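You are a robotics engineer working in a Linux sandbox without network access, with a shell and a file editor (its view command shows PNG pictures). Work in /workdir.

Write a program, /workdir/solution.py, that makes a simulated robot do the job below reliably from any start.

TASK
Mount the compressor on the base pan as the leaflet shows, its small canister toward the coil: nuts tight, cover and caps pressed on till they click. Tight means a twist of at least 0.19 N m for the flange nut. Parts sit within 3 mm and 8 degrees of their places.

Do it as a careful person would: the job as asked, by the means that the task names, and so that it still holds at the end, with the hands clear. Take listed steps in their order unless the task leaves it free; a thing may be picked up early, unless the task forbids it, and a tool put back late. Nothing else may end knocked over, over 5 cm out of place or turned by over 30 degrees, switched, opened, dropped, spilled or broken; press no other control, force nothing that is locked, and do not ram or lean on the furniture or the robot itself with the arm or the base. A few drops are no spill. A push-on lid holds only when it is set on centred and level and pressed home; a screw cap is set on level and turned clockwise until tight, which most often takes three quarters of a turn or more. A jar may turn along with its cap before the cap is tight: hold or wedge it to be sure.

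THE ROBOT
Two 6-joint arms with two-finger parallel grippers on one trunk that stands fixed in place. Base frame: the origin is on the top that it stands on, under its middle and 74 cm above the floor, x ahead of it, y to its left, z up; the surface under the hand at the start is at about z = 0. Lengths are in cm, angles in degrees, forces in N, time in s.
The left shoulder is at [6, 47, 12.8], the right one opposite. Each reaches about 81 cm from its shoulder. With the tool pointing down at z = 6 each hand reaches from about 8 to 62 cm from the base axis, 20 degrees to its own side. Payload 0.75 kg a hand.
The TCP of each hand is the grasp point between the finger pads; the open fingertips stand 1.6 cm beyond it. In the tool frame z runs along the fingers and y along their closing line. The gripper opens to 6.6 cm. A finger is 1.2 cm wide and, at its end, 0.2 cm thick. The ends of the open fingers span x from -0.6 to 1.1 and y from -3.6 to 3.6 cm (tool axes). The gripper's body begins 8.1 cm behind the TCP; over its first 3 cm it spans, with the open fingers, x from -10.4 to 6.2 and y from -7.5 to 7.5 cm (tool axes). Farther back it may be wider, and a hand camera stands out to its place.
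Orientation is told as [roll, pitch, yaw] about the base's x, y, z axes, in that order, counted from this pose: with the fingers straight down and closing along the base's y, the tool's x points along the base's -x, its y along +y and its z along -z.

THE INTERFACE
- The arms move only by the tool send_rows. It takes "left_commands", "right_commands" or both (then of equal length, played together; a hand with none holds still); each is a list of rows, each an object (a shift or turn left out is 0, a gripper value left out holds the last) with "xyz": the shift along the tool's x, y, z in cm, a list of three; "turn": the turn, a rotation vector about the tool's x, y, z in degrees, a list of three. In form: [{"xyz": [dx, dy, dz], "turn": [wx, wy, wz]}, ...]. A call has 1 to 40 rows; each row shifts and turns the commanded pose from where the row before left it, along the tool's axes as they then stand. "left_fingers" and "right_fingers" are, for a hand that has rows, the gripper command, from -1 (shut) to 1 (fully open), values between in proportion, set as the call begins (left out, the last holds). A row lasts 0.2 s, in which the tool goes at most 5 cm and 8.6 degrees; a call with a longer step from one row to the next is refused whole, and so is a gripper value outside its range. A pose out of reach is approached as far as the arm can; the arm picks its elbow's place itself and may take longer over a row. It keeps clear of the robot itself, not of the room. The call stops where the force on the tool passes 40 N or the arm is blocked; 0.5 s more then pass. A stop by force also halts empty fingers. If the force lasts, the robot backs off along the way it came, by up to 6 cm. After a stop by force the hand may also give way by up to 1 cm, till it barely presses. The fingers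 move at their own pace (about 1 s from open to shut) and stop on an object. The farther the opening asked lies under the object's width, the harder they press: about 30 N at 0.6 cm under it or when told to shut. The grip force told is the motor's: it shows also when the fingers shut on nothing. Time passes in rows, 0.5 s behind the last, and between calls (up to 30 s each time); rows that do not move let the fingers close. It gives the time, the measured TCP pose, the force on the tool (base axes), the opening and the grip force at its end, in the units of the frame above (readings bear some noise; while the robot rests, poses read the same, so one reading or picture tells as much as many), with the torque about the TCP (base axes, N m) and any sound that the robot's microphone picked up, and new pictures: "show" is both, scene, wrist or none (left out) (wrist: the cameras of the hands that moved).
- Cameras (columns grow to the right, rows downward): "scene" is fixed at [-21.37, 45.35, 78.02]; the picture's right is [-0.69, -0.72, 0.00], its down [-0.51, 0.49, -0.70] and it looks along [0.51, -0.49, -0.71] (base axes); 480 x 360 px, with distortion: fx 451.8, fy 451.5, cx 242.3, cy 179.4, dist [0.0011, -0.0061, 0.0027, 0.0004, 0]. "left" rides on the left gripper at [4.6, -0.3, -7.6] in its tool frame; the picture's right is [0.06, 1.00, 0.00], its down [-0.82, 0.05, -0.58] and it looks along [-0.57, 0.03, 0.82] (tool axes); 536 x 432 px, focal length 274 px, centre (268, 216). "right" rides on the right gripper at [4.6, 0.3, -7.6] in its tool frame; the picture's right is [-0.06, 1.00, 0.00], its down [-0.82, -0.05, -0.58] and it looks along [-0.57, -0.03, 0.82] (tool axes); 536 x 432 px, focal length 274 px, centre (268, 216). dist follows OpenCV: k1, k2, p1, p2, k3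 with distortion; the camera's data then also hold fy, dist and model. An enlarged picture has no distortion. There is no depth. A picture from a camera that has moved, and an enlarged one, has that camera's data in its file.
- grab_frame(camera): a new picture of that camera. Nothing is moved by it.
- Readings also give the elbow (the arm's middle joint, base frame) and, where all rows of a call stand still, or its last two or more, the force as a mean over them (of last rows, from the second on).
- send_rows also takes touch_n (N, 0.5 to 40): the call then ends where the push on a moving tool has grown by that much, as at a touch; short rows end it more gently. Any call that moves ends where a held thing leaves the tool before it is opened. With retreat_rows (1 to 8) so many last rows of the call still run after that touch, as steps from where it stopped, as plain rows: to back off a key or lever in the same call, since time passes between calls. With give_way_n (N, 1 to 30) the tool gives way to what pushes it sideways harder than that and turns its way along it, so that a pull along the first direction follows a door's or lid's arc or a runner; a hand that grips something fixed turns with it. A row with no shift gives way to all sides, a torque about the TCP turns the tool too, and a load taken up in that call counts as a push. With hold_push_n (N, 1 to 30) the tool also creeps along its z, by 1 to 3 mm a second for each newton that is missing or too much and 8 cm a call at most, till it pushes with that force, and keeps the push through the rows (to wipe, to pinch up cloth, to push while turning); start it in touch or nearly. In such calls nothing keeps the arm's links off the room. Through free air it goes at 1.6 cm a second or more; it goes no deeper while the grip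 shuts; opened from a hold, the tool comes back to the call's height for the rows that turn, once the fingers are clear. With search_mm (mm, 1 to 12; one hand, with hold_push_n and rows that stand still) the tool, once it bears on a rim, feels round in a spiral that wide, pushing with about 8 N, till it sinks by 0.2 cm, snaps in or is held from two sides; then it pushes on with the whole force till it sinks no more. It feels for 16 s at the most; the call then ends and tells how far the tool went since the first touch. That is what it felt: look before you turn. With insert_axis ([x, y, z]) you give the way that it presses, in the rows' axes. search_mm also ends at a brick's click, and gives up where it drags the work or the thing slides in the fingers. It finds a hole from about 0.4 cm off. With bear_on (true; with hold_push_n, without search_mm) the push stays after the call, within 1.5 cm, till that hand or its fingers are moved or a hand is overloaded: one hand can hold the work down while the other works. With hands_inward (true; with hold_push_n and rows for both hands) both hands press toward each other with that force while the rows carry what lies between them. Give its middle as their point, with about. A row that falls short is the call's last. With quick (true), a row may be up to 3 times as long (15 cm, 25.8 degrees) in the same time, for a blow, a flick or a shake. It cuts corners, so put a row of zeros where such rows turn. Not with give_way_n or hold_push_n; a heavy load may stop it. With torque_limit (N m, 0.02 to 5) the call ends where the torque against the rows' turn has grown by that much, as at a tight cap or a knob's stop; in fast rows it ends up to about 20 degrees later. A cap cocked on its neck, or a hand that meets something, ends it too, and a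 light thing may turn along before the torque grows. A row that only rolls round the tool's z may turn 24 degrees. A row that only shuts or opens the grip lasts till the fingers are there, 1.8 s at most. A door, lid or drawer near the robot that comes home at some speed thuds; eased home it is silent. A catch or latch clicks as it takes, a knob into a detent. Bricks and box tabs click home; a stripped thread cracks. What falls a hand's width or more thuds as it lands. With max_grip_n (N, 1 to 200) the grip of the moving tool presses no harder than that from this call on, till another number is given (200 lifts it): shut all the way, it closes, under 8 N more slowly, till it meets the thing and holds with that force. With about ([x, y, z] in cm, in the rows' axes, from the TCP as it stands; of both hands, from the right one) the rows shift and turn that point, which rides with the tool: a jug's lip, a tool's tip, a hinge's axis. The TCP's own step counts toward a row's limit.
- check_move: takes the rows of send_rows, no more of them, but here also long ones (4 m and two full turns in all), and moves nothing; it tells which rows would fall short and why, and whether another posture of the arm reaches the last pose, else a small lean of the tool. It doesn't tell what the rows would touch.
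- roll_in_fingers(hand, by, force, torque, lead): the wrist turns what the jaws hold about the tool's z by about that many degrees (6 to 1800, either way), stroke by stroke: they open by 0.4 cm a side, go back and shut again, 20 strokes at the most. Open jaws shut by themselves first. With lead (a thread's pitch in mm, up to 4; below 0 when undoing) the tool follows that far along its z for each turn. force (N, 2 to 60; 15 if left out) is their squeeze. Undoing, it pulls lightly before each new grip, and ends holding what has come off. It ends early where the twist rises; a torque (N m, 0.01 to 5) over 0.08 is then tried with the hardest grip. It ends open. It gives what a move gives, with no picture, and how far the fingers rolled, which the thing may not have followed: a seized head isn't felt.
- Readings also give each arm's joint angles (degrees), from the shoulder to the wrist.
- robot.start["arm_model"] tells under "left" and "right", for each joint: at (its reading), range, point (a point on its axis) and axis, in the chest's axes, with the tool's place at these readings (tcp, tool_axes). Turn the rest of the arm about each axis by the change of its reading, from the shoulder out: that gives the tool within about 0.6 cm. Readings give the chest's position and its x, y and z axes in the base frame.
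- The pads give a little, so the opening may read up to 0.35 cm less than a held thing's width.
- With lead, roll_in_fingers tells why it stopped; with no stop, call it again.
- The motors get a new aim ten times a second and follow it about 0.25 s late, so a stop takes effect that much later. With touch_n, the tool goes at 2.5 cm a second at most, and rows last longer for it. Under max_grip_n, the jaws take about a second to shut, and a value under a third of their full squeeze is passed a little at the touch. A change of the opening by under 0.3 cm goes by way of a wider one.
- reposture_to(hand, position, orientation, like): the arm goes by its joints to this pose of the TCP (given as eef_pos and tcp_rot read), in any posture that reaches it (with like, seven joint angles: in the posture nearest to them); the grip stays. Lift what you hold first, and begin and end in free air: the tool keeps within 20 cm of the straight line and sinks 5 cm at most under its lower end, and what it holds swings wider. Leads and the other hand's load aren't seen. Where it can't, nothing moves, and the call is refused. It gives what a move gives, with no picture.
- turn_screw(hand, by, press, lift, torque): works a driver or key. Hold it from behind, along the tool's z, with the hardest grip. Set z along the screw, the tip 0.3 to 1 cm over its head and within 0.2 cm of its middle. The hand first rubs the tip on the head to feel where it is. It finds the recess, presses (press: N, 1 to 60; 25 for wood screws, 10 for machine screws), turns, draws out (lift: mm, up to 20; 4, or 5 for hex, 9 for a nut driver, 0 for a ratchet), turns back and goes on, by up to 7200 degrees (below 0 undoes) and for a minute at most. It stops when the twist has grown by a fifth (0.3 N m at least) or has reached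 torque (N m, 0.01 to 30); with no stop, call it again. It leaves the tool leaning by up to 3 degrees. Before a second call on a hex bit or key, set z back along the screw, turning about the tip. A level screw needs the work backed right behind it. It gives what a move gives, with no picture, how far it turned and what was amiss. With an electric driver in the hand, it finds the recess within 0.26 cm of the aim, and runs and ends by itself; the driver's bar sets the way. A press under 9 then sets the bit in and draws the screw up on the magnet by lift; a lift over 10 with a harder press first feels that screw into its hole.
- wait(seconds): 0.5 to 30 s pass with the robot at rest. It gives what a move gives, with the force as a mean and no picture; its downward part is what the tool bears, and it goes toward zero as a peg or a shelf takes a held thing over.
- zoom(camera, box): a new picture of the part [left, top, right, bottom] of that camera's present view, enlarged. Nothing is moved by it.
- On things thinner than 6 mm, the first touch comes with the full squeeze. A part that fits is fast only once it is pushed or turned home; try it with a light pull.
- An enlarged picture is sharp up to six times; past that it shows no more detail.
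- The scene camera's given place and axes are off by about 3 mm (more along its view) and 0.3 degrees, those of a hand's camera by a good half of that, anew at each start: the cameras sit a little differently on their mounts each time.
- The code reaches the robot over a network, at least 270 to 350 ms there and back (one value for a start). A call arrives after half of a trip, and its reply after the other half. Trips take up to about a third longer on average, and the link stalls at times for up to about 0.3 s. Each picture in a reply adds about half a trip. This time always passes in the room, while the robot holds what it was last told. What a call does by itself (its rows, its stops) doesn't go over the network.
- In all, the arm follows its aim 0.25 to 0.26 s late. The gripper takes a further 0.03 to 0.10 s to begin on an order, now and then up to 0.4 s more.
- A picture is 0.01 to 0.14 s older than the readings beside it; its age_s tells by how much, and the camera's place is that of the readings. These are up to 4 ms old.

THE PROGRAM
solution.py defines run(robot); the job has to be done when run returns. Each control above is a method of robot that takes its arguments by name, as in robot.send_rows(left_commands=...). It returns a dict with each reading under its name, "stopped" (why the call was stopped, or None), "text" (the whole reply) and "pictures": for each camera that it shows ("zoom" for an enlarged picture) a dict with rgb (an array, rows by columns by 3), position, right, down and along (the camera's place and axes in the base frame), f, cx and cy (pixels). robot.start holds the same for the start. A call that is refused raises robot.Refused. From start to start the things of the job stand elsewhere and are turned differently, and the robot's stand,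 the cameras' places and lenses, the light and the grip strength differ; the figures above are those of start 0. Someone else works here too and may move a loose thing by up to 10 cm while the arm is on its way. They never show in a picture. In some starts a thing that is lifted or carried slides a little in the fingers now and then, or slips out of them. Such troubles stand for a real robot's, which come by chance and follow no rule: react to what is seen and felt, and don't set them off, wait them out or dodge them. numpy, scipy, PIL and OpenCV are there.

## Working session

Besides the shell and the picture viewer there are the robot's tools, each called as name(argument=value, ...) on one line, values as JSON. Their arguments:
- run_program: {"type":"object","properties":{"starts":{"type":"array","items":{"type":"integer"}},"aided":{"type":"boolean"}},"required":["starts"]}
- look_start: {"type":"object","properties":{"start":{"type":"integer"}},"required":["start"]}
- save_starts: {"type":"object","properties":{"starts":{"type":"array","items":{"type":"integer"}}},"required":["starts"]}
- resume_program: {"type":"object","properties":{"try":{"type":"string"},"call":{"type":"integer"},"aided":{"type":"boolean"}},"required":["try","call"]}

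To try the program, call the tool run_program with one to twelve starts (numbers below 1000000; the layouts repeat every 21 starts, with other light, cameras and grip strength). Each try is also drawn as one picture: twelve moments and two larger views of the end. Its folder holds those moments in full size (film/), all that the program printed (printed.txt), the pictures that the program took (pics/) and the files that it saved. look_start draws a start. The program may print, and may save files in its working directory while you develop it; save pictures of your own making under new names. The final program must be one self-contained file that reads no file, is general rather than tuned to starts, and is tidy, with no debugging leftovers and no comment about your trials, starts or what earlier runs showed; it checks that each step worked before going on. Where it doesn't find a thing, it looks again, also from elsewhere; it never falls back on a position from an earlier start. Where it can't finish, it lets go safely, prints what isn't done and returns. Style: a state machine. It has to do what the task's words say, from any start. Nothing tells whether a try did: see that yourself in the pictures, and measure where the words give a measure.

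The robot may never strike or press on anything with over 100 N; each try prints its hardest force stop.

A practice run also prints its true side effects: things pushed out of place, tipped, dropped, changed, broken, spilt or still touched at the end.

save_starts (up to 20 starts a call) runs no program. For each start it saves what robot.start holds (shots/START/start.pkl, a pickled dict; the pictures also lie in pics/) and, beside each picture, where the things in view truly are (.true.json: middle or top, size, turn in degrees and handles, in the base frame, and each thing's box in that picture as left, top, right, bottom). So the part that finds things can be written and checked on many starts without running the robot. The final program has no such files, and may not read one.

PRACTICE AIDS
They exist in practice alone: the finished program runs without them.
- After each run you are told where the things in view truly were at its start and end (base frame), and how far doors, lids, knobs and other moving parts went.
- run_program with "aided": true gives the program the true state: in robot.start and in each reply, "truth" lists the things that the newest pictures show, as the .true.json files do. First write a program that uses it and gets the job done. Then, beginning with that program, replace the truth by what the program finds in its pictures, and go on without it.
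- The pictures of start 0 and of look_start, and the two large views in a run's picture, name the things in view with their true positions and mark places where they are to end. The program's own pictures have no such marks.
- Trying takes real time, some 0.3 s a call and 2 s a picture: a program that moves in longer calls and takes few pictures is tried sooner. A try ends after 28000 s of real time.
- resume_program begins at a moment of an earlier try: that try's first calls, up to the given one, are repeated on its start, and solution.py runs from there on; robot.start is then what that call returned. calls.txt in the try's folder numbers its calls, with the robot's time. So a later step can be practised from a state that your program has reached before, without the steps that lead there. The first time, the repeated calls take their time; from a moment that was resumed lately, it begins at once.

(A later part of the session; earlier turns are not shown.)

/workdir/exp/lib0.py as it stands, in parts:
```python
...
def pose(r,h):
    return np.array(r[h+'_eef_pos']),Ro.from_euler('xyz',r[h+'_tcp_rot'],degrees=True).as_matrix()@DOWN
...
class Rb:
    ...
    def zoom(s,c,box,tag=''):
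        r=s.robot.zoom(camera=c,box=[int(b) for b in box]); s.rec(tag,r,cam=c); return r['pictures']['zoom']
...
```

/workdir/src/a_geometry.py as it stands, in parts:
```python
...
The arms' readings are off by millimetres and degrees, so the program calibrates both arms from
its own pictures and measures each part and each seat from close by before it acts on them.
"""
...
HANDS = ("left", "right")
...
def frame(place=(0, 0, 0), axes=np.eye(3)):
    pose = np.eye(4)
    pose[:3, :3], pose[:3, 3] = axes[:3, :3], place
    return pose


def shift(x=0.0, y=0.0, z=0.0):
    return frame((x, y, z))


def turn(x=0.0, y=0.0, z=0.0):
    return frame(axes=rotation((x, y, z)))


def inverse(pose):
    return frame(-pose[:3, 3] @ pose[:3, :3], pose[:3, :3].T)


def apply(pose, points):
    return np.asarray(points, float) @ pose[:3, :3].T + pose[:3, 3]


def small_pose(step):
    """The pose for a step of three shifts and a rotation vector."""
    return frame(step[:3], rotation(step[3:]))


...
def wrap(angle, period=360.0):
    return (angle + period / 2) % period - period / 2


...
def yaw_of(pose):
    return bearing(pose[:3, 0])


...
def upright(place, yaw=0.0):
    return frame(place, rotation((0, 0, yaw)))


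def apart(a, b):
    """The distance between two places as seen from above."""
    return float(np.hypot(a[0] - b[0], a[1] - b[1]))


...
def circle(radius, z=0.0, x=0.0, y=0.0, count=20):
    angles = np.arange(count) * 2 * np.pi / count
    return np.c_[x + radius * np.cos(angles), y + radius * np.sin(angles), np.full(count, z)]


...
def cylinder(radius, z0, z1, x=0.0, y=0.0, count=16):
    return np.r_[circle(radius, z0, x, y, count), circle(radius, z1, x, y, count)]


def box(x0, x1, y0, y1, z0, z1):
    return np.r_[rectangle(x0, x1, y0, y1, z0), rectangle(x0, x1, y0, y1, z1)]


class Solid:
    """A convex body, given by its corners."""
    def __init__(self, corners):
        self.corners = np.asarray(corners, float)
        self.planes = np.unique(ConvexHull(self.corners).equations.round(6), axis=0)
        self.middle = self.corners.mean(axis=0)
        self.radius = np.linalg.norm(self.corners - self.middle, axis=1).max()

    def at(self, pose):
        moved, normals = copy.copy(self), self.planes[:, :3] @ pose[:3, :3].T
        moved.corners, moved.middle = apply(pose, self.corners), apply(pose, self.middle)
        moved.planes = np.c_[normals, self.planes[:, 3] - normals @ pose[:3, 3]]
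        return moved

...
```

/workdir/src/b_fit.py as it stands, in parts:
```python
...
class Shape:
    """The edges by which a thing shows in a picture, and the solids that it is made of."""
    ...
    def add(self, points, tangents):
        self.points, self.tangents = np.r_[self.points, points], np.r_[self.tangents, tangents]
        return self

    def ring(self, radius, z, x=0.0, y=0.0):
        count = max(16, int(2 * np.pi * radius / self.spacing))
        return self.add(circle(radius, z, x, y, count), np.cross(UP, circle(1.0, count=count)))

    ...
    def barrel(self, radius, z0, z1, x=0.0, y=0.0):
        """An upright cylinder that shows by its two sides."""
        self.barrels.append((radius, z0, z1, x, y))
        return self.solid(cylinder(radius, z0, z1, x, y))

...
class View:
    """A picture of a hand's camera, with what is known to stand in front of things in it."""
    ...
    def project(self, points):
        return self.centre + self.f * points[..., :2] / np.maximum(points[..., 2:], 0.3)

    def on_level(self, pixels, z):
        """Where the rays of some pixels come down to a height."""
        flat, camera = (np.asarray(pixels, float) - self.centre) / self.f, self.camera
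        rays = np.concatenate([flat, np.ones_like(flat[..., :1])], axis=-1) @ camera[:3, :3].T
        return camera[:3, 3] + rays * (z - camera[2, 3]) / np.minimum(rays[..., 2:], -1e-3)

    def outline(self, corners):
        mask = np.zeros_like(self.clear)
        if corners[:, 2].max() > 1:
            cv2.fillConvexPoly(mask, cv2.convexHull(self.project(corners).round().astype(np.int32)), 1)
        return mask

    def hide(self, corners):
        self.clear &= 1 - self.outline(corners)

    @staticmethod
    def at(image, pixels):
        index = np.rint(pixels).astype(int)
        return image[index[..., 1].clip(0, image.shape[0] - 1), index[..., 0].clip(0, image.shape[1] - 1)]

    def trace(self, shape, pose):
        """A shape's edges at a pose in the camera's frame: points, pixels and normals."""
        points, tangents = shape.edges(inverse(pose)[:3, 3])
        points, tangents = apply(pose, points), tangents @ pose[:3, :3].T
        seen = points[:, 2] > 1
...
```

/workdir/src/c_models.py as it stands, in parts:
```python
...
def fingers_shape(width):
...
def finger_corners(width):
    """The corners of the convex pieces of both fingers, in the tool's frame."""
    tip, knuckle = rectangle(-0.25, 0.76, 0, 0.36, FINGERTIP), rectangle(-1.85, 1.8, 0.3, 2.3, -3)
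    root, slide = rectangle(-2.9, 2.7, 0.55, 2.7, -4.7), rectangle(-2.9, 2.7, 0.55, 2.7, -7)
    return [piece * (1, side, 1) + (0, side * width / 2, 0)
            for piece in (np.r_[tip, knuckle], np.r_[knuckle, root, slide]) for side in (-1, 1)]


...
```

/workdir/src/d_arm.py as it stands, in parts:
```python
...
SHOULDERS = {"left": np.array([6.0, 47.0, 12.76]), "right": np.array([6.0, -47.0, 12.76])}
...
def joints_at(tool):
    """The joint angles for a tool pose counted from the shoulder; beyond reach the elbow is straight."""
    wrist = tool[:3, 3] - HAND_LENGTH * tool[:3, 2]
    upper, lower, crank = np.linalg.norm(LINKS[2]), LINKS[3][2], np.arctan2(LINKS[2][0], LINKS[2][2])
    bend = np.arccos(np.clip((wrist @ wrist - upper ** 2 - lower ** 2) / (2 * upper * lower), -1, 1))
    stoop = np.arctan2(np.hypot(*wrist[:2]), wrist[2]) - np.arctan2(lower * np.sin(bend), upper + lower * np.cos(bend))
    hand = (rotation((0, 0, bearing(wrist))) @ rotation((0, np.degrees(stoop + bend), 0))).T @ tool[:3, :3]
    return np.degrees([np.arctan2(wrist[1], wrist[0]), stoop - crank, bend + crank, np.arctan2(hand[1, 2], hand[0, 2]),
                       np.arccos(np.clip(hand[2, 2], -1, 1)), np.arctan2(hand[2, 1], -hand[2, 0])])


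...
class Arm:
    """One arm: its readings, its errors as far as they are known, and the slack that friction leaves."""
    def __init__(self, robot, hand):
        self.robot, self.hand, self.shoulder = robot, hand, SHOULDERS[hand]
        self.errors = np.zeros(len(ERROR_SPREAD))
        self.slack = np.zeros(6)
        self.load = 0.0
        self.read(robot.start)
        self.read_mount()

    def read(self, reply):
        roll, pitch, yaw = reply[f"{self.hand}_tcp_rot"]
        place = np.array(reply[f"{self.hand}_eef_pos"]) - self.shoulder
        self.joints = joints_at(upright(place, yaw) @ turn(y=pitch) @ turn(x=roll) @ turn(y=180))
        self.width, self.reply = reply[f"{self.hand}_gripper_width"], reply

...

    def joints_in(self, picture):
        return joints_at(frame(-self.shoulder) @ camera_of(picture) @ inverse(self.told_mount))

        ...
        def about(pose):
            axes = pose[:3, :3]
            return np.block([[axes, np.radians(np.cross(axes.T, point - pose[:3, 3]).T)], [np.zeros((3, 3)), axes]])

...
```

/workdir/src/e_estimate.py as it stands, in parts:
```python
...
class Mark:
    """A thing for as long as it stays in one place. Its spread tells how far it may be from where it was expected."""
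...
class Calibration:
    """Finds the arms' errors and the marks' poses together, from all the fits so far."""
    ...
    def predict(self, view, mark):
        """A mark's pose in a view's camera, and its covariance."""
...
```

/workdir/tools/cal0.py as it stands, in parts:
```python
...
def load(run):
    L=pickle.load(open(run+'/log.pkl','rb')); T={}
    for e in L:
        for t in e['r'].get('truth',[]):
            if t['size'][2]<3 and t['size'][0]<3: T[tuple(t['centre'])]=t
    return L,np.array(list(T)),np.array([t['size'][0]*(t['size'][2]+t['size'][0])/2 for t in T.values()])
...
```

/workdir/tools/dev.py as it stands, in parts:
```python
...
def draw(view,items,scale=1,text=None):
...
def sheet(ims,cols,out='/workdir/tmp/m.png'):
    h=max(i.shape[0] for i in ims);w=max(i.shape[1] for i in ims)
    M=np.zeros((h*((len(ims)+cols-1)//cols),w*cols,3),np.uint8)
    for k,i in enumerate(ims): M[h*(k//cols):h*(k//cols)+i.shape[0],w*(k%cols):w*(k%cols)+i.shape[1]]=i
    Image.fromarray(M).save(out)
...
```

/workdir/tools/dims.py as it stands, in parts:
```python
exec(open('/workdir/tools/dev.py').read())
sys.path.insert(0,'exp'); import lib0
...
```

View /workdir/tmp/m.png

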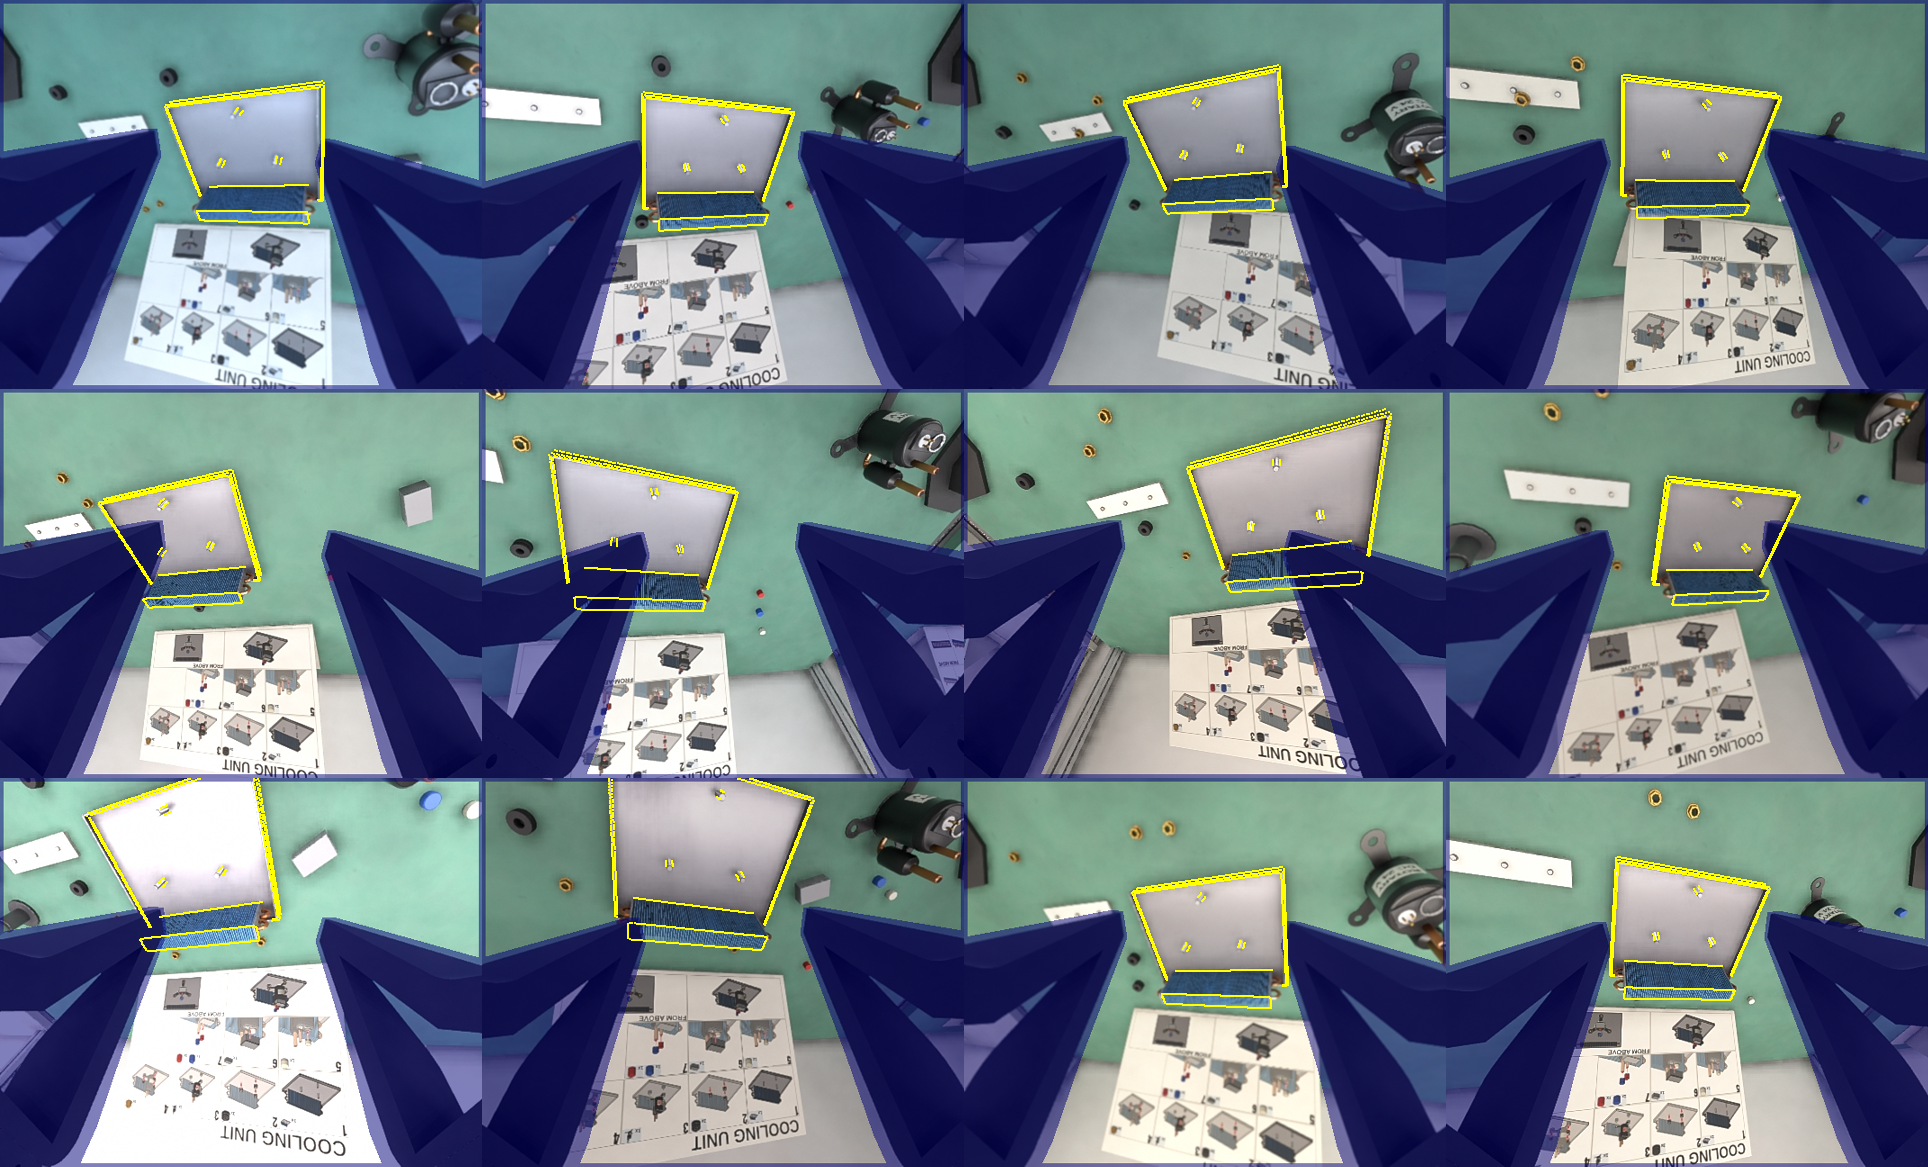

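```bash
cd /workdir && sed -e 's/; print(s,h,.*$//' -e 's/; print(pan.pose.*$//' -e '/^        print(k,/d' -e '/^sheet/d' tmp/t.py > tmp/surv.py && cat > tmp/t.py <<'EOF'
exec(open('/workdir/tmp/surv.py').read())
S={}; 
for s,(V,pan,L) in OUT.items():
    T={tuple(t['centre']):t for e in L for t in e['r']['truth']}; p0=[c for c,t in T.items() if t['name']=='base pan'][0]
    W=pan.pose@shift(-p0[0],-p0[1])
    for v,e in zip(V,L):
        m=colours(v); n=v.smooth/m*(.69,1,.84)
        for t in e['r']['truth']:
            if t['name'] in('base pan','leaflet'): continue
            c=np.array(t['centre'])+[0,0,{'nut driver':5}.get(t['name'],0)]; X=apply(inverse(v.camera)@W,c); u=v.project(X)
            if v.at(v.clear,u) and np.linalg.norm(X)<60:
                r=int(2.2*274/X[2])+1; S.setdefault(t['name'],[]).append(cv2.resize(cv2.getRectSubPix((n*150).clip(0,255).astype(np.uint8),(2*r,2*r),tuple(u)),(48,48),interpolation=cv2.INTER_CUBIC))
    print(s,[colours(v).round() for v in V[::2]])
ims=[]
for k,l in S.items(): ims+=[l[i] for i in np.linspace(0,len(l)-1,36).astype(int)]
sheet(ims,36)
def prism(r,z0,z1,x,y): return Shape(.3).ring(r,z0,x,y).ring(r,z1,x,y).barrel(r,z0,z1,x,y)
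ims=[]
for s,k in [(14,4),(14,9),(9,9),(17,1),(17,6),(5,4)]:
    v=OUT[s][0][k]; v.clear[:]=1
    ims.append(draw(v,[(prism(*a),inverse(v.camera)) for a in[(6.5,0,5,0,0),(4.3,5,11,0,0),(2,11,40,0,0),(10,0,1,6,47),(10,0,1,6,-47),(6,1,16,6,47),(6,1,16,6,-47)]],1.8)[330:,150:800])
sheet(ims,3,'tmp/m2.png')
EOF
python3 tmp/t.py
```

```text
3 [array([110., 169., 167.], dtype=float32), array([109., 167., 165.], dtype=float32), array([112., 171., 169.], dtype=float32), array([112., 157., 148.], dtype=float32), array([111., 156., 146.], dtype=float32)]
5 [array([107., 153., 138.], dtype=float32), array([ 99., 141., 127.], dtype=float32), array([110., 155., 141.], dtype=float32), array([115., 158., 139.], dtype=float32), array([ 98., 137., 119.], dtype=float32)]
6 [array([140., 184., 163.], dtype=float32), array([151., 200., 176.], dtype=float32), array([141., 185., 164.], dtype=float32), array([128., 172., 155.], dtype=float32), array([123., 166., 150.], dtype=float32)]
9 [array([131., 171., 145.], dtype=float32), array([124., 165., 139.], dtype=float32), array([112., 148., 125.], dtype=float32), array([104., 135., 116.], dtype=float32), array([109., 143., 122.], dtype=float32)]
14 [array([146., 193., 173.], dtype=float32), array([150., 200., 179.], dtype=float32), array([161., 209., 188.], dtype=float32), array([109., 145., 127.], dtype=float32), array([ 96., 130., 114.], dtype=float32)]
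17 [array([131., 172., 145.], dtype=float32), array([125., 165., 138.], dtype=float32), array([127., 166., 140.], dtype=float32), array([125., 162., 139.], dtype=float32), array([129., 167., 144.], dtype=float32)]
```

View /workdir/tmp/m.png

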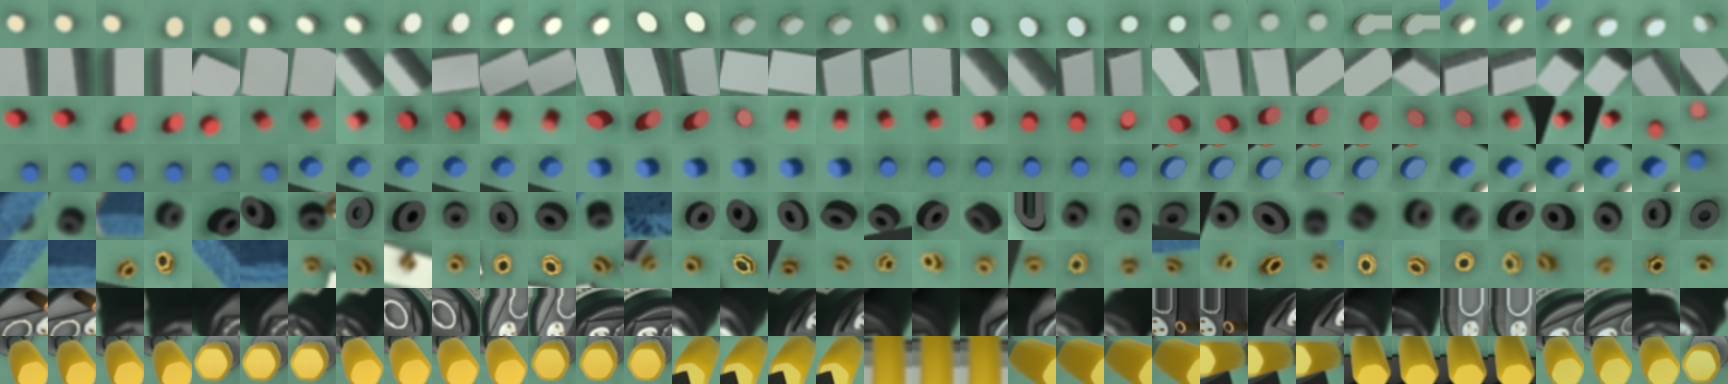

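View /workdir/tmp/m2.png

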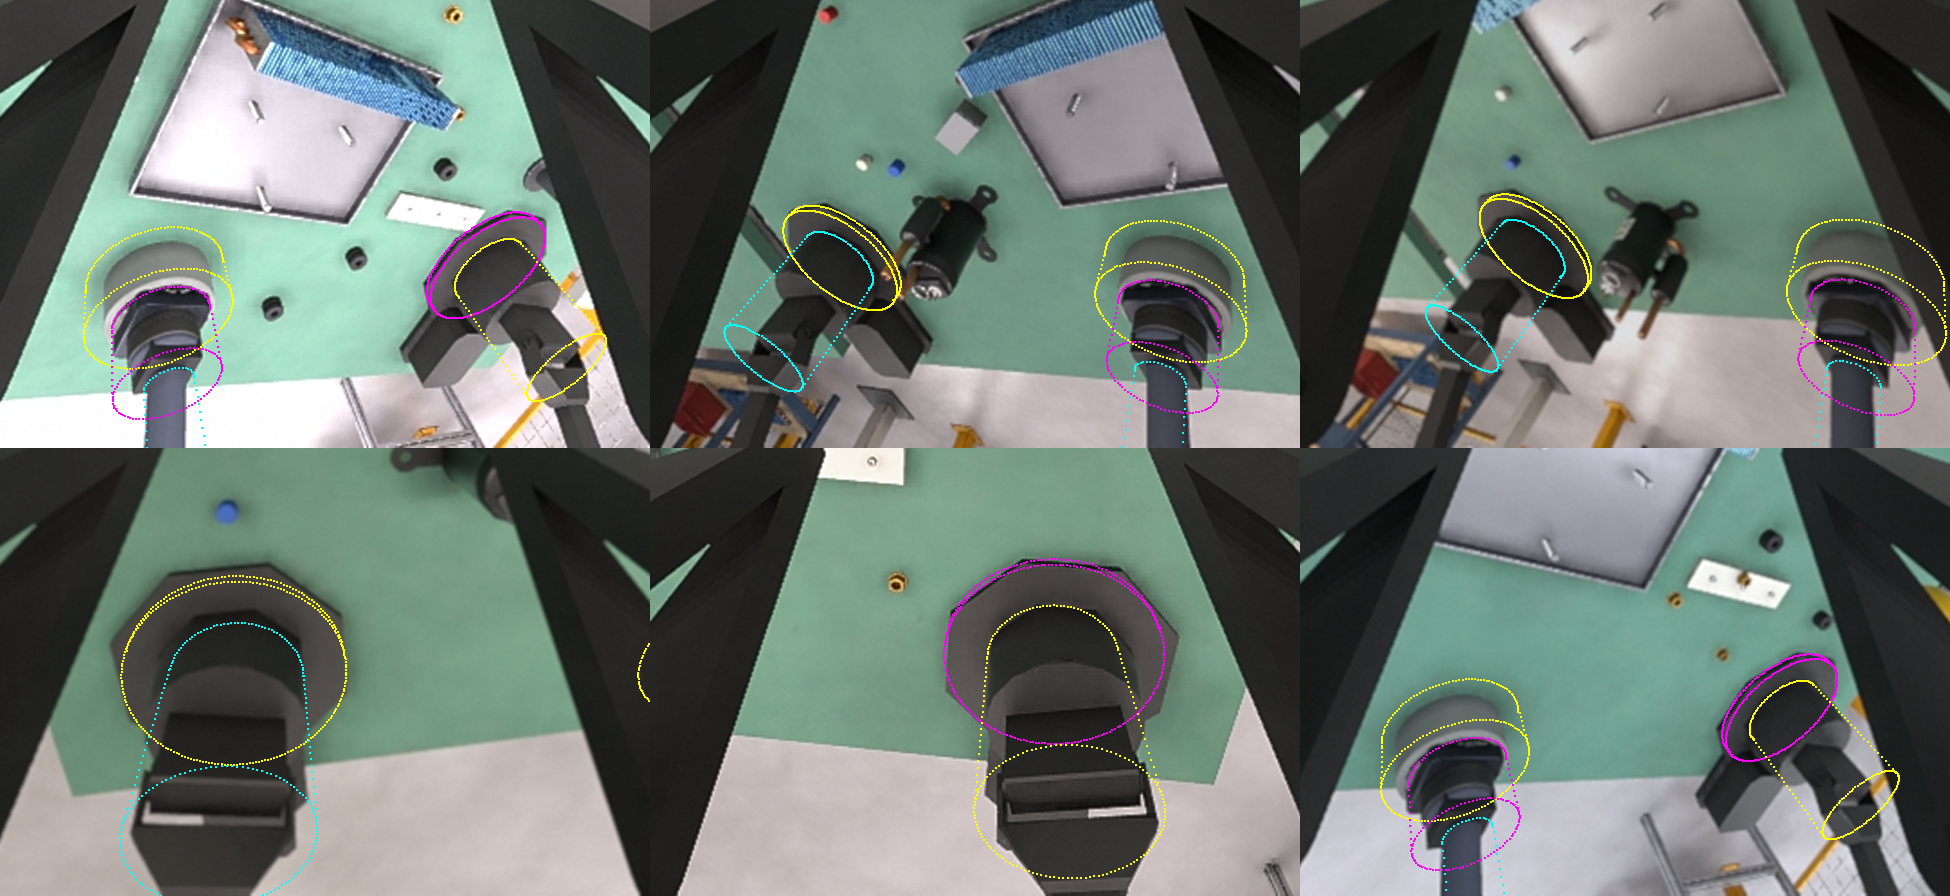

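```bash
cd /workdir && cat > src/f_scene.py <<'EOF'
# ---------------------------------------------------------------- what is where

STANDING = (1.0, 1.0, 0.02, 0.2, 0.2)
GOOD_FIT = 0.5


@dataclass(eq=False)
class Part:
    kind: Kind
    mark: Mark
    grip: np.ndarray = None
    seated: bool = False

    @property
    def pose(self):
        return self.mark.seen

    @property
    def middle(self):
        return apply(self.pose, (0, 0, self.kind.height / 2))


def on_mat(places):
    return (np.abs(places[..., 0] - 27) < 38) & (np.abs(places[..., 1]) < 64)


def table_grid(pitch):
    return np.stack(np.meshgrid(np.arange(-10, 65, pitch), np.arange(-63, 63.1, pitch), 0.0), axis=-1).reshape(-1, 3)


def robot_solids():
    """The camera's pole and the feet of both arms."""
    pieces = [cylinder(5.6, 0, 5), cylinder(4.4, 5, 10), cylinder(1.9, 10, 90)]
    for x, y, _ in SHOULDERS.values():
        pieces += [cylinder(11.3, 0, 1.2, x, y), cylinder(7, 0, 17, x, y), box(x - 21, x, y - 7, y + 7, 0, 9)]
    return [Solid(piece) for piece in pieces]


def colours_of(view):
    """A mask for each colour, with the white balance taken from the green mat."""
    rows, columns = np.mgrid[0:view.rgb.shape[0]:4, 0:view.rgb.shape[1]:4]
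    some = view.smooth[::4, ::4]
    mat = on_mat(view.on_level(np.stack([columns, rows], axis=-1), 0)) & (view.clear[::4, ::4] > 0)
    mat &= (some[..., 1] > 1.12 * some[..., 0]) & (some[..., 1] > 0.9 * some[..., 2]) & (some[..., 1] > 60)
    balance = np.median(some[mat], axis=0) if mat.sum() > 100 else (118, 160, 139)
    red, green, blue = np.moveaxis(view.smooth / balance * (0.74, 1, 0.87), -1, 0)
    grey = (red > 0.84 * green) & (red < 1.2 * green) & (blue > 0.74 * green)
    return {"mat": (red < 0.84 * green) & (blue > 0.72 * green) & (blue < 1.05 * green) & (green > 0.38),
            "dark": (grey & (green < 0.64)) | (np.maximum(red, blue) < 0.27),
            "pale": grey & (green > 0.8),
            "red": (red > 1.4 * green) & (blue > 0.72 * green),
            "brass": (red > green) & (blue < 0.68 * green),
            "blue": (blue > 1.2 * green) & (blue > 1.5 * red) & (blue > 0.3)}


def patches(view, colours, kind):
    """The places of the patches that have a kind's colour and size, each with a merit."""
    labels, _ = ndimage.label(ndimage.binary_closing(colours[kind.colour]) & (view.clear > 0))
    found = []
    for number, window in enumerate(ndimage.find_objects(labels), 1):
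        window = tuple(slice(max(0, side.start - 7), side.stop + 7) for side in window)
        patch = labels[window] == number
        place = view.on_level(np.argwhere(patch).mean(axis=0)[::-1] + (window[1].start, window[0].start), 0.7 * kind.height)
        ray = apply(inverse(view.camera), place)
        size = patch.sum() * ray[2] ** 3 / np.linalg.norm(ray) / view.f ** 2 / (kind.width * kind.height)
        if patch.sum() < 8 or not 0.4 < size < 2.6 or not on_mat(place):
            continue
        distance = ndimage.distance_transform_edt(~patch)
        ground = colours["mat"] if kind.colour == "pale" else colours["mat"] | colours["pale"]
        alone = (ground[window] & (view.clear[window] > 0))[(distance > 4) & (distance < 7)].mean()
        if alone > (0.6 if kind.colour in ("pale", "dark") else 0.3):
            found.append((alone ** 3 * min(size, 1) * min(1, 40 / np.linalg.norm(ray)) ** 2, place * (1, 1, 0)))
    return found


def share_of(views, colour, points):
    """For each row of points, the share of its clear sights in which it has a colour."""
    hits = sights = 0
    for view, colours in views:
        placed = apply(inverse(view.camera), points)
        pixels = view.project(placed)
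        clear = (view.at(view.clear, pixels) > 0) & (placed[..., 2] > 3)
        hits, sights = hits + (clear & view.at(colours[colour], pixels)).mean(axis=1), sights + clear.mean(axis=1)
    return hits / (sights + 0.3)


class Scene:
    """What is known of the things on the table, and the looking that keeps it true."""

    def __init__(self, robot, arms):
        self.robot, self.calibration = robot, Calibration(arms)
        self.fixtures, self.parts = robot_solids(), []
        self.bare = np.zeros((0, 3))

    def the(self, kind):
        return next((part for part in self.parts if part.kind is kind), None)

    def loose(self, kind):
        return [part for part in self.parts if part.kind is kind and not part.seated]

    def solids(self, *without):
        placed = [(part.kind, part.pose) for part in self.parts if part.grip is None and part not in without]
        return self.fixtures + [solid.at(pose) for kind, pose in placed for solid in kind.shape.solids]

    def enter(self, kind, place):
        self.parts.append(Part(kind, Mark(frame(place), STANDING + (8 if kind.period else 0.01,))))
        return self.parts[-1]

    def view(self, arm, about=None, margin=0.0):
        """A new picture; it is enlarged around points in the camera's frame, if there are any."""
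        picture, size = arm.picture, np.array(arm.picture["rgb"].shape[1::-1])
        if about is None:
            picture = self.robot.grab_frame(camera=arm.hand)["pictures"][arm.hand]
        else:
            pixels = (picture["cx"], picture["cy"]) + picture["f"] * about[:, :2] / np.maximum(about[:, 2:], 1)
            rim = margin * picture["f"] / np.maximum(about[:, 2:], 5)
            low, high = (pixels - rim).min(axis=0).clip(0, size), (pixels + rim).max(axis=0).clip(0, size)
            span = np.ceil(np.clip(((high - low) / size).max(), 1 / 6, 1) * size)
            corner = np.clip((low + high - span) // 2, 0, size - span)
            picture = self.robot.zoom(camera=arm.hand, box=[int(v) for v in (*corner, *corner + span)])["pictures"]["zoom"]
        view = View(picture, arm)
        for corners in finger_corners(arm.width):
            view.hide(apply(inverse(arm.mount), (corners[:, None] + box(*(-0.05, 0.05) * 3)).reshape(-1, 3)))
        return view

    def find_fingers(self, arm):
        """Finds the camera's true place on the hand from where the fingertips show."""
        covariance = np.diag([0.15, 0.15, 0.3, 0.2, 0.2, 0.2]) ** 2
        fit = View(arm.picture, arm).fit(fingers_shape(arm.width), [inverse(arm.told_mount)], covariance)
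        if fit.quality > 0.7:
            arm.mount = inverse(fit.pose)
        return fit.quality > 0.7

    def find(self, view, part, shape=None, least=GOOD_FIT):
        """Fits a part to a picture near where it should be, and learns from that."""
        mark, into_camera = part.mark, inverse(view.camera)
        guess, covariance = self.calibration.predict(view, mark)
        unturned = mark.latest is None and part.kind.period and mark.spread[5] >= 8
        guesses = [guess @ turn(z=yaw) for yaw in np.arange(0, part.kind.period, 15)] if unturned else [guess]
        view.blockers = [solid.at(into_camera) for solid in self.solids(part)]
        view.blockers += [solid.at(inverse(view.arm.mount) @ view.arm.held.grip) for solid in view.arm.held_solids()]
        fit = view.fit(shape or part.kind.shape, guesses, covariance, 4 if mark.latest else 8)
        if fit.quality < least or fit.shown < 0.25:
            return False
        if unturned:
            mark.pose = mark.expected = view.camera @ fit.guess
        self.calibration.add(mark, fit)
        return True

    def look(self, arm, part, shape=None, least=GOOD_FIT):
        points = apply(inverse(arm.tool @ arm.mount) @ part.pose, (shape or part.kind.shape).points)
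        return self.find(self.view(arm, points, 0.8 if part.mark.latest else 2.5), part, shape, least)

    def find_pan(self, view):
        """Finds the pan by its blue coil."""
        labels, count = ndimage.label(ndimage.binary_closing(colours_of(view)["blue"] & (view.clear > 0), iterations=2))
        if count:
            coil = view.on_level(np.argwhere(labels == np.bincount(labels.ravel())[1:].argmax() + 1)[:, ::-1], 4.5)
            for yaw in sorted(range(-180, 180, 10), key=abs):
                pan = Part(PAN, Mark(upright(coil.mean(axis=0) * (1, 1, 0), yaw) @ shift(-8), (2.5, 2.5, 0.01, 0.05, 0.05, 2)), seated=True)
                if self.find(view, pan):
                    self.parts.append(pan)
                    break

    def mask(self, views, solids, margin):
        for view, _ in views:
            for solid in solids:
                corners = (solid.corners[:, None] + box(*(-margin, margin) * 3)).reshape(-1, 3)
                view.hide(apply(inverse(view.camera), corners))

    def find_upright(self, views, colour, heights, radius):
        """Where something of a colour stands that fills a column, if anywhere."""
        grid = table_grid(1.0)
        shares = share_of(views, colour, grid[:, None] + np.concatenate([circle(radius, z, count=5) for z in heights]))
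        near = np.linalg.norm(grid - grid[shares.argmax()], axis=1) < 4
        return grid[near & (shares > 0.9 * shares.max())].mean(axis=0) if shares.max() > 0.4 else None

    def find_fixtures(self, views):
        """Notes the leaflet and the nut driver, to keep clear of them, and where the mat is bare."""
        grid = table_grid(1.0)
        mat = share_of(views, "mat", grid[:, None])
        pale = ((share_of(views, "pale", grid[:, None]) > 0.3) & (mat < 0.25) & (np.abs(grid[:, 1]) < 50))
        pale = ndimage.binary_opening(ndimage.binary_closing(pale.reshape(-1, 75)), np.ones((6, 6)))
        labels, count = ndimage.label(pale)
        found = []
        if count:
            foot = grid[labels.ravel() == np.bincount(labels.ravel())[1:].argmax() + 1]
            foot = foot[foot[:, 0] < foot[:, 0].min() + 11]
            found.append(Solid(np.r_[foot - (1, 0, 0), foot + (17, 0, 27), foot + (17, 0, 0)]))
        driver = self.find_upright(views, "brass", (12, 13.5, 15, 16.5), 0.7)
        if driver is not None:
            found += [Solid(cylinder(3.6, 0, 1, *driver[:2])), Solid(cylinder(2.3, 0, 18.3, *driver[:2]))]
        self.fixtures += found
        self.bare = grid[mat > 0.5]
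        self.mask(views, found, 0.3)

    def find_parts(self, views, wanted):
        """Enters the parts of a list of kinds, as far as they are missing and the pictures show them."""
        if COMPRESSOR in wanted and not self.the(COMPRESSOR):
            place = self.find_upright(views, "dark", (1.5, 3, 4.5, 6), 1.9)
            if place is not None:
                compressor = self.enter(COMPRESSOR, place)
                for view, _ in sorted(views, key=lambda pair: -share_of([pair], "dark", place + cylinder(2.5, 2, 7)[None]))[:3]:
                    self.find(view, compressor, least=0.45)
                self.mask(views, [solid.at(compressor.pose) for solid in COMPRESSOR.shape.solids], 0.7)
        for kind in set(wanted) - {COMPRESSOR}:
            found = [patch for view, colours in views for patch in patches(view, colours, kind)]
            while sum(part.kind is kind for part in self.parts) < wanted.count(kind):
                taken = [(part.middle, 7.5 if part.kind is COMPRESSOR else 2.2) for part in self.parts if part.kind.colour == kind.colour]
                found = [patch for patch in found if all(apart(patch[1], place) > room for place, room in taken)]
                if not found:
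                    break
                groups = [[patch for patch in found if apart(patch[1], place) < 1.8] for _, place in found]
                merits, places = zip(*max(groups, key=lambda group: sum(merit for merit, _ in group)))
                self.enter(kind, np.average(places, axis=0, weights=merits))

    def sort_out(self, views):
        """Pairs each picture with its colours and masks what is known in it."""
        views = [(view, colours_of(view)) for view in views]
        self.mask(views, self.solids(*[part for part in self.parts if part.kind.height < 3]), 0.3)
        return views


EOF
python3 - <<'EOF'
s=open('/workdir/src/d_arm.py').read()
s=s.replace("        self.load = 0.0\n","        self.load, self.held = 0.0, None\n")
s=s.replace("    def joints_in(","    def held_solids(self):\n        return self.held.kind.shape.solids if self.held else []\n\n    def joints_in(")
s=s.replace("/ (2 * upper * lower), -1, 1))","/ (2 * upper * lower), -1, 0.985))").replace("beyond reach the elbow is straight","beyond reach the arm points to it")
open('/workdir/src/d_arm.py','w').write(s)
s=open('/workdir/src/b_fit.py').read()
a=s.index('    def outline'); b=s.index('    @staticmethod\n    def at')
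s=s[:a]+'''    def hide(self, corners):
        """Masks a convex body, given by its corners in the camera's frame."""
        ahead, behind = corners[corners[:, 2] > 0.5], corners[corners[:, 2] <= 0.5][:, None]
        if len(ahead):
            cut = ahead + (behind - ahead) * (0.5 - ahead[:, 2:]) / (behind - ahead)[..., 2:]
            pixels = self.project(np.r_[ahead, cut.reshape(-1, 3)])
            cv2.fillConvexPoly(self.clear, cv2.convexHull(pixels.round().astype(np.int32)), 0)

'''+s[b:]
open('/workdir/src/b_fit.py','w').write(s)
s=open('/workdir/src/a_geometry.py').read()
s=s.replace('''        self.corners = np.asarray(corners, float)
        self.planes = np.unique(ConvexHull(self.corners).equations.round(6), axis=0)''','''        hull = ConvexHull(corners)
        self.corners, self.planes = hull.points[hull.vertices], np.unique(hull.equations.round(6), axis=0)''')
open('/workdir/src/a_geometry.py','w').write(s)
EOF
cat > tmp/t.py <<'EOF'
exec(open('/workdir/tools/dev.py').read())
import time
class R:
    def grab_frame(s,camera): return s.next
WANT=[GROMMET]*3+[NUT]*3+[COMPRESSOR,PROTECTOR,COVER,BLUE_CAP,RED_CAP]; ims=[]
for s in (3,5,6,9,14,17):
    L=pickle.load(open(f'runs/013_start{s}/log.pkl','rb')); A={}; r=R(); t=time.time()
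    for h in HANDS:
        e=[e for e in L if e['h']==h][0]; r.start=dict(e['reply'],pictures=e['r']['pictures']); A[h]=Arm(r,h); A[h].told_mount=small_pose({'left':np.array([4.645,-.279,-7.679,-28.103,-26.434,83.636]),'right':np.array([4.645,.286,-7.562,-26.908,-28.515,90.211])}[h])
    S=Scene(r,list(A.values())); V=[]
    for a in A.values(): S.find_fingers(a)
    for k in (3,2,4,0,1,8,7,9,5,6):
        r.next=L[k]['r']; v=S.view(A[L[k]['h']]); V.append(v)
        if k==3: S.find_pan(v)
        elif k%5>1: S.find(v,S.the(PAN))
    W=S.sort_out(V); S.find_fixtures(W); S.find_parts(W,WANT)
    T={tuple(t['centre']):t for e in L for t in e['r']['truth']}; out=[]
    for p in S.parts:
        c=min(T,key=lambda c:apart(c,p.middle)); out.append(f"{p.kind.name[:4]}/{T[c]['name'][:3]} {apart(c,p.middle):.1f}"+(f" {wrap(yaw_of(p.pose)-90-T[c]['yaw']):.0f} q{p.mark.latest.quality:.2f}" if p.mark.latest else ''))
    print(s,round(time.time()-t),len(out),out,[(f.corners.min(0).round(),f.corners.max(0).round()) for f in S.fixtures[9:11]],[(c,t['yaw']) for c,t in T.items() if t['name'] in('leaflet','nut driver')])
    ims+=[draw(V[k],[],.7) for k in (0,7)]
sheet(ims,4)
EOF
python3 tmp/t.py
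```

```text
3 6 12 ['base/bas 0.4 0 q0.64', 'comp/com 0.2 1 q0.84', 'flan/fla 0.5', 'flan/fla 0.5', 'flan/fla 0.3', 'blue/blu 0.1', 'over/ove 0.2', 'red /red 0.2', 'grom/rub 0.3', 'grom/rub 0.4', 'grom/rub 0.6', 'term/ter 0.3'] [(array([ 50., -19.,   0.]), array([78., 18., 27.])), (array([ 30., -42.,   0.]), array([ 37., -35.,   1.]))] [((33.0, -39.0, 9.3), -90.0), ((59.2, -7.1, 13.3), -89.0)]
5 5 12 ['base/bas 0.4 -0 q0.64', 'comp/com 0.7 -0 q0.60', 'flan/fla 0.2', 'flan/fla 0.5', 'flan/fla 0.6', 'blue/blu 0.4', 'over/ove 0.2', 'red /red 0.4', 'grom/rub 0.4', 'grom/rub 0.5', 'grom/rub 0.5', 'term/ter 0.3'] [(array([ 45., -15.,   0.]), array([73., 33., 27.])), (array([ 29., -42.,   0.]), array([ 36., -35.,   1.]))] [((33.0, -39.0, 9.3), -90.0), ((58.2, 8.8, 13.3), -101.0)]
6 5 12 ['base/bas 0.3 1 q0.79', 'comp/com 0.4 1 q0.56', 'flan/fla 0.7', 'flan/fla 0.1', 'flan/fla 0.5', 'blue/blu 0.9', 'over/ove 0.8', 'red /red 0.4', 'grom/rub 0.2', 'grom/rub 0.3', 'grom/rub 0.4', 'term/ter 0.4'] [(array([ 55., -19.,   0.]), array([80., 10., 27.])), (array([ 29., -53.,   0.]), array([ 37., -46.,   1.]))] [((33.0, -49.0, 9.3), -90.0), ((66.1, -10.1, 13.3), -88.0)]
9 5 12 ['base/bas 0.2 0 q0.59', 'comp/com 0.3 0 q0.68', 'flan/fla 0.3', 'flan/fla 0.4', 'flan/fla 0.4', 'blue/blu 0.2', 'over/ove 0.1', 'red /red 0.0', 'grom/rub 0.3', 'grom/rub 0.1', 'grom/rub 0.5', 'term/ter 0.5'] [(array([53., -9.,  0.]), array([80.,  9., 27.])), (array([ 30., -32.,   0.]), array([ 37., -25.,   1.]))] [((33.0, -29.0, 9.3), -90.0), ((63.1, 0.7, 13.3), -82.0)]
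14 5 12 ['base/bas 0.4 0 q0.62', 'comp/com 0.2 -0 q0.71', 'flan/fla 0.1', 'flan/fla 0.2', 'flan/fla 0.4', 'blue/blu 0.4', 'over/ove 0.6', 'red /red 0.5', 'grom/rub 0.2', 'grom/ter 1.3', 'grom/rub 0.4', 'term/ter 0.5'] [(array([ 41., -33.,   0.]), array([69., 23., 27.])), (array([ 20., -48.,   0.]), array([ 27., -40.,   1.]))] [((23.1, -44.0, 9.3), -79.0), ((51.3, -4.9, 13.3), -90.0)]
17 5 12 ['base/bas 0.8 -0 q0.56', 'comp/com 1.3 1 q0.78', 'flan/fla 0.9', 'flan/fla 0.9', 'flan/fla 1.1', 'blue/blu 0.6', 'over/ove 0.9', 'red /red 0.8', 'grom/rub 0.9', 'grom/rub 0.7', 'grom/rub 0.8', 'term/ter 0.8'] [(array([ 50., -13.,   0.]), array([78., 20., 27.])), (array([ 30., -42.,   0.]), array([ 37., -35.,   1.]))] [((33.0, -39.0, 9.3), -90.0), ((60.2, -3.4, 13.3), -93.0)]
```

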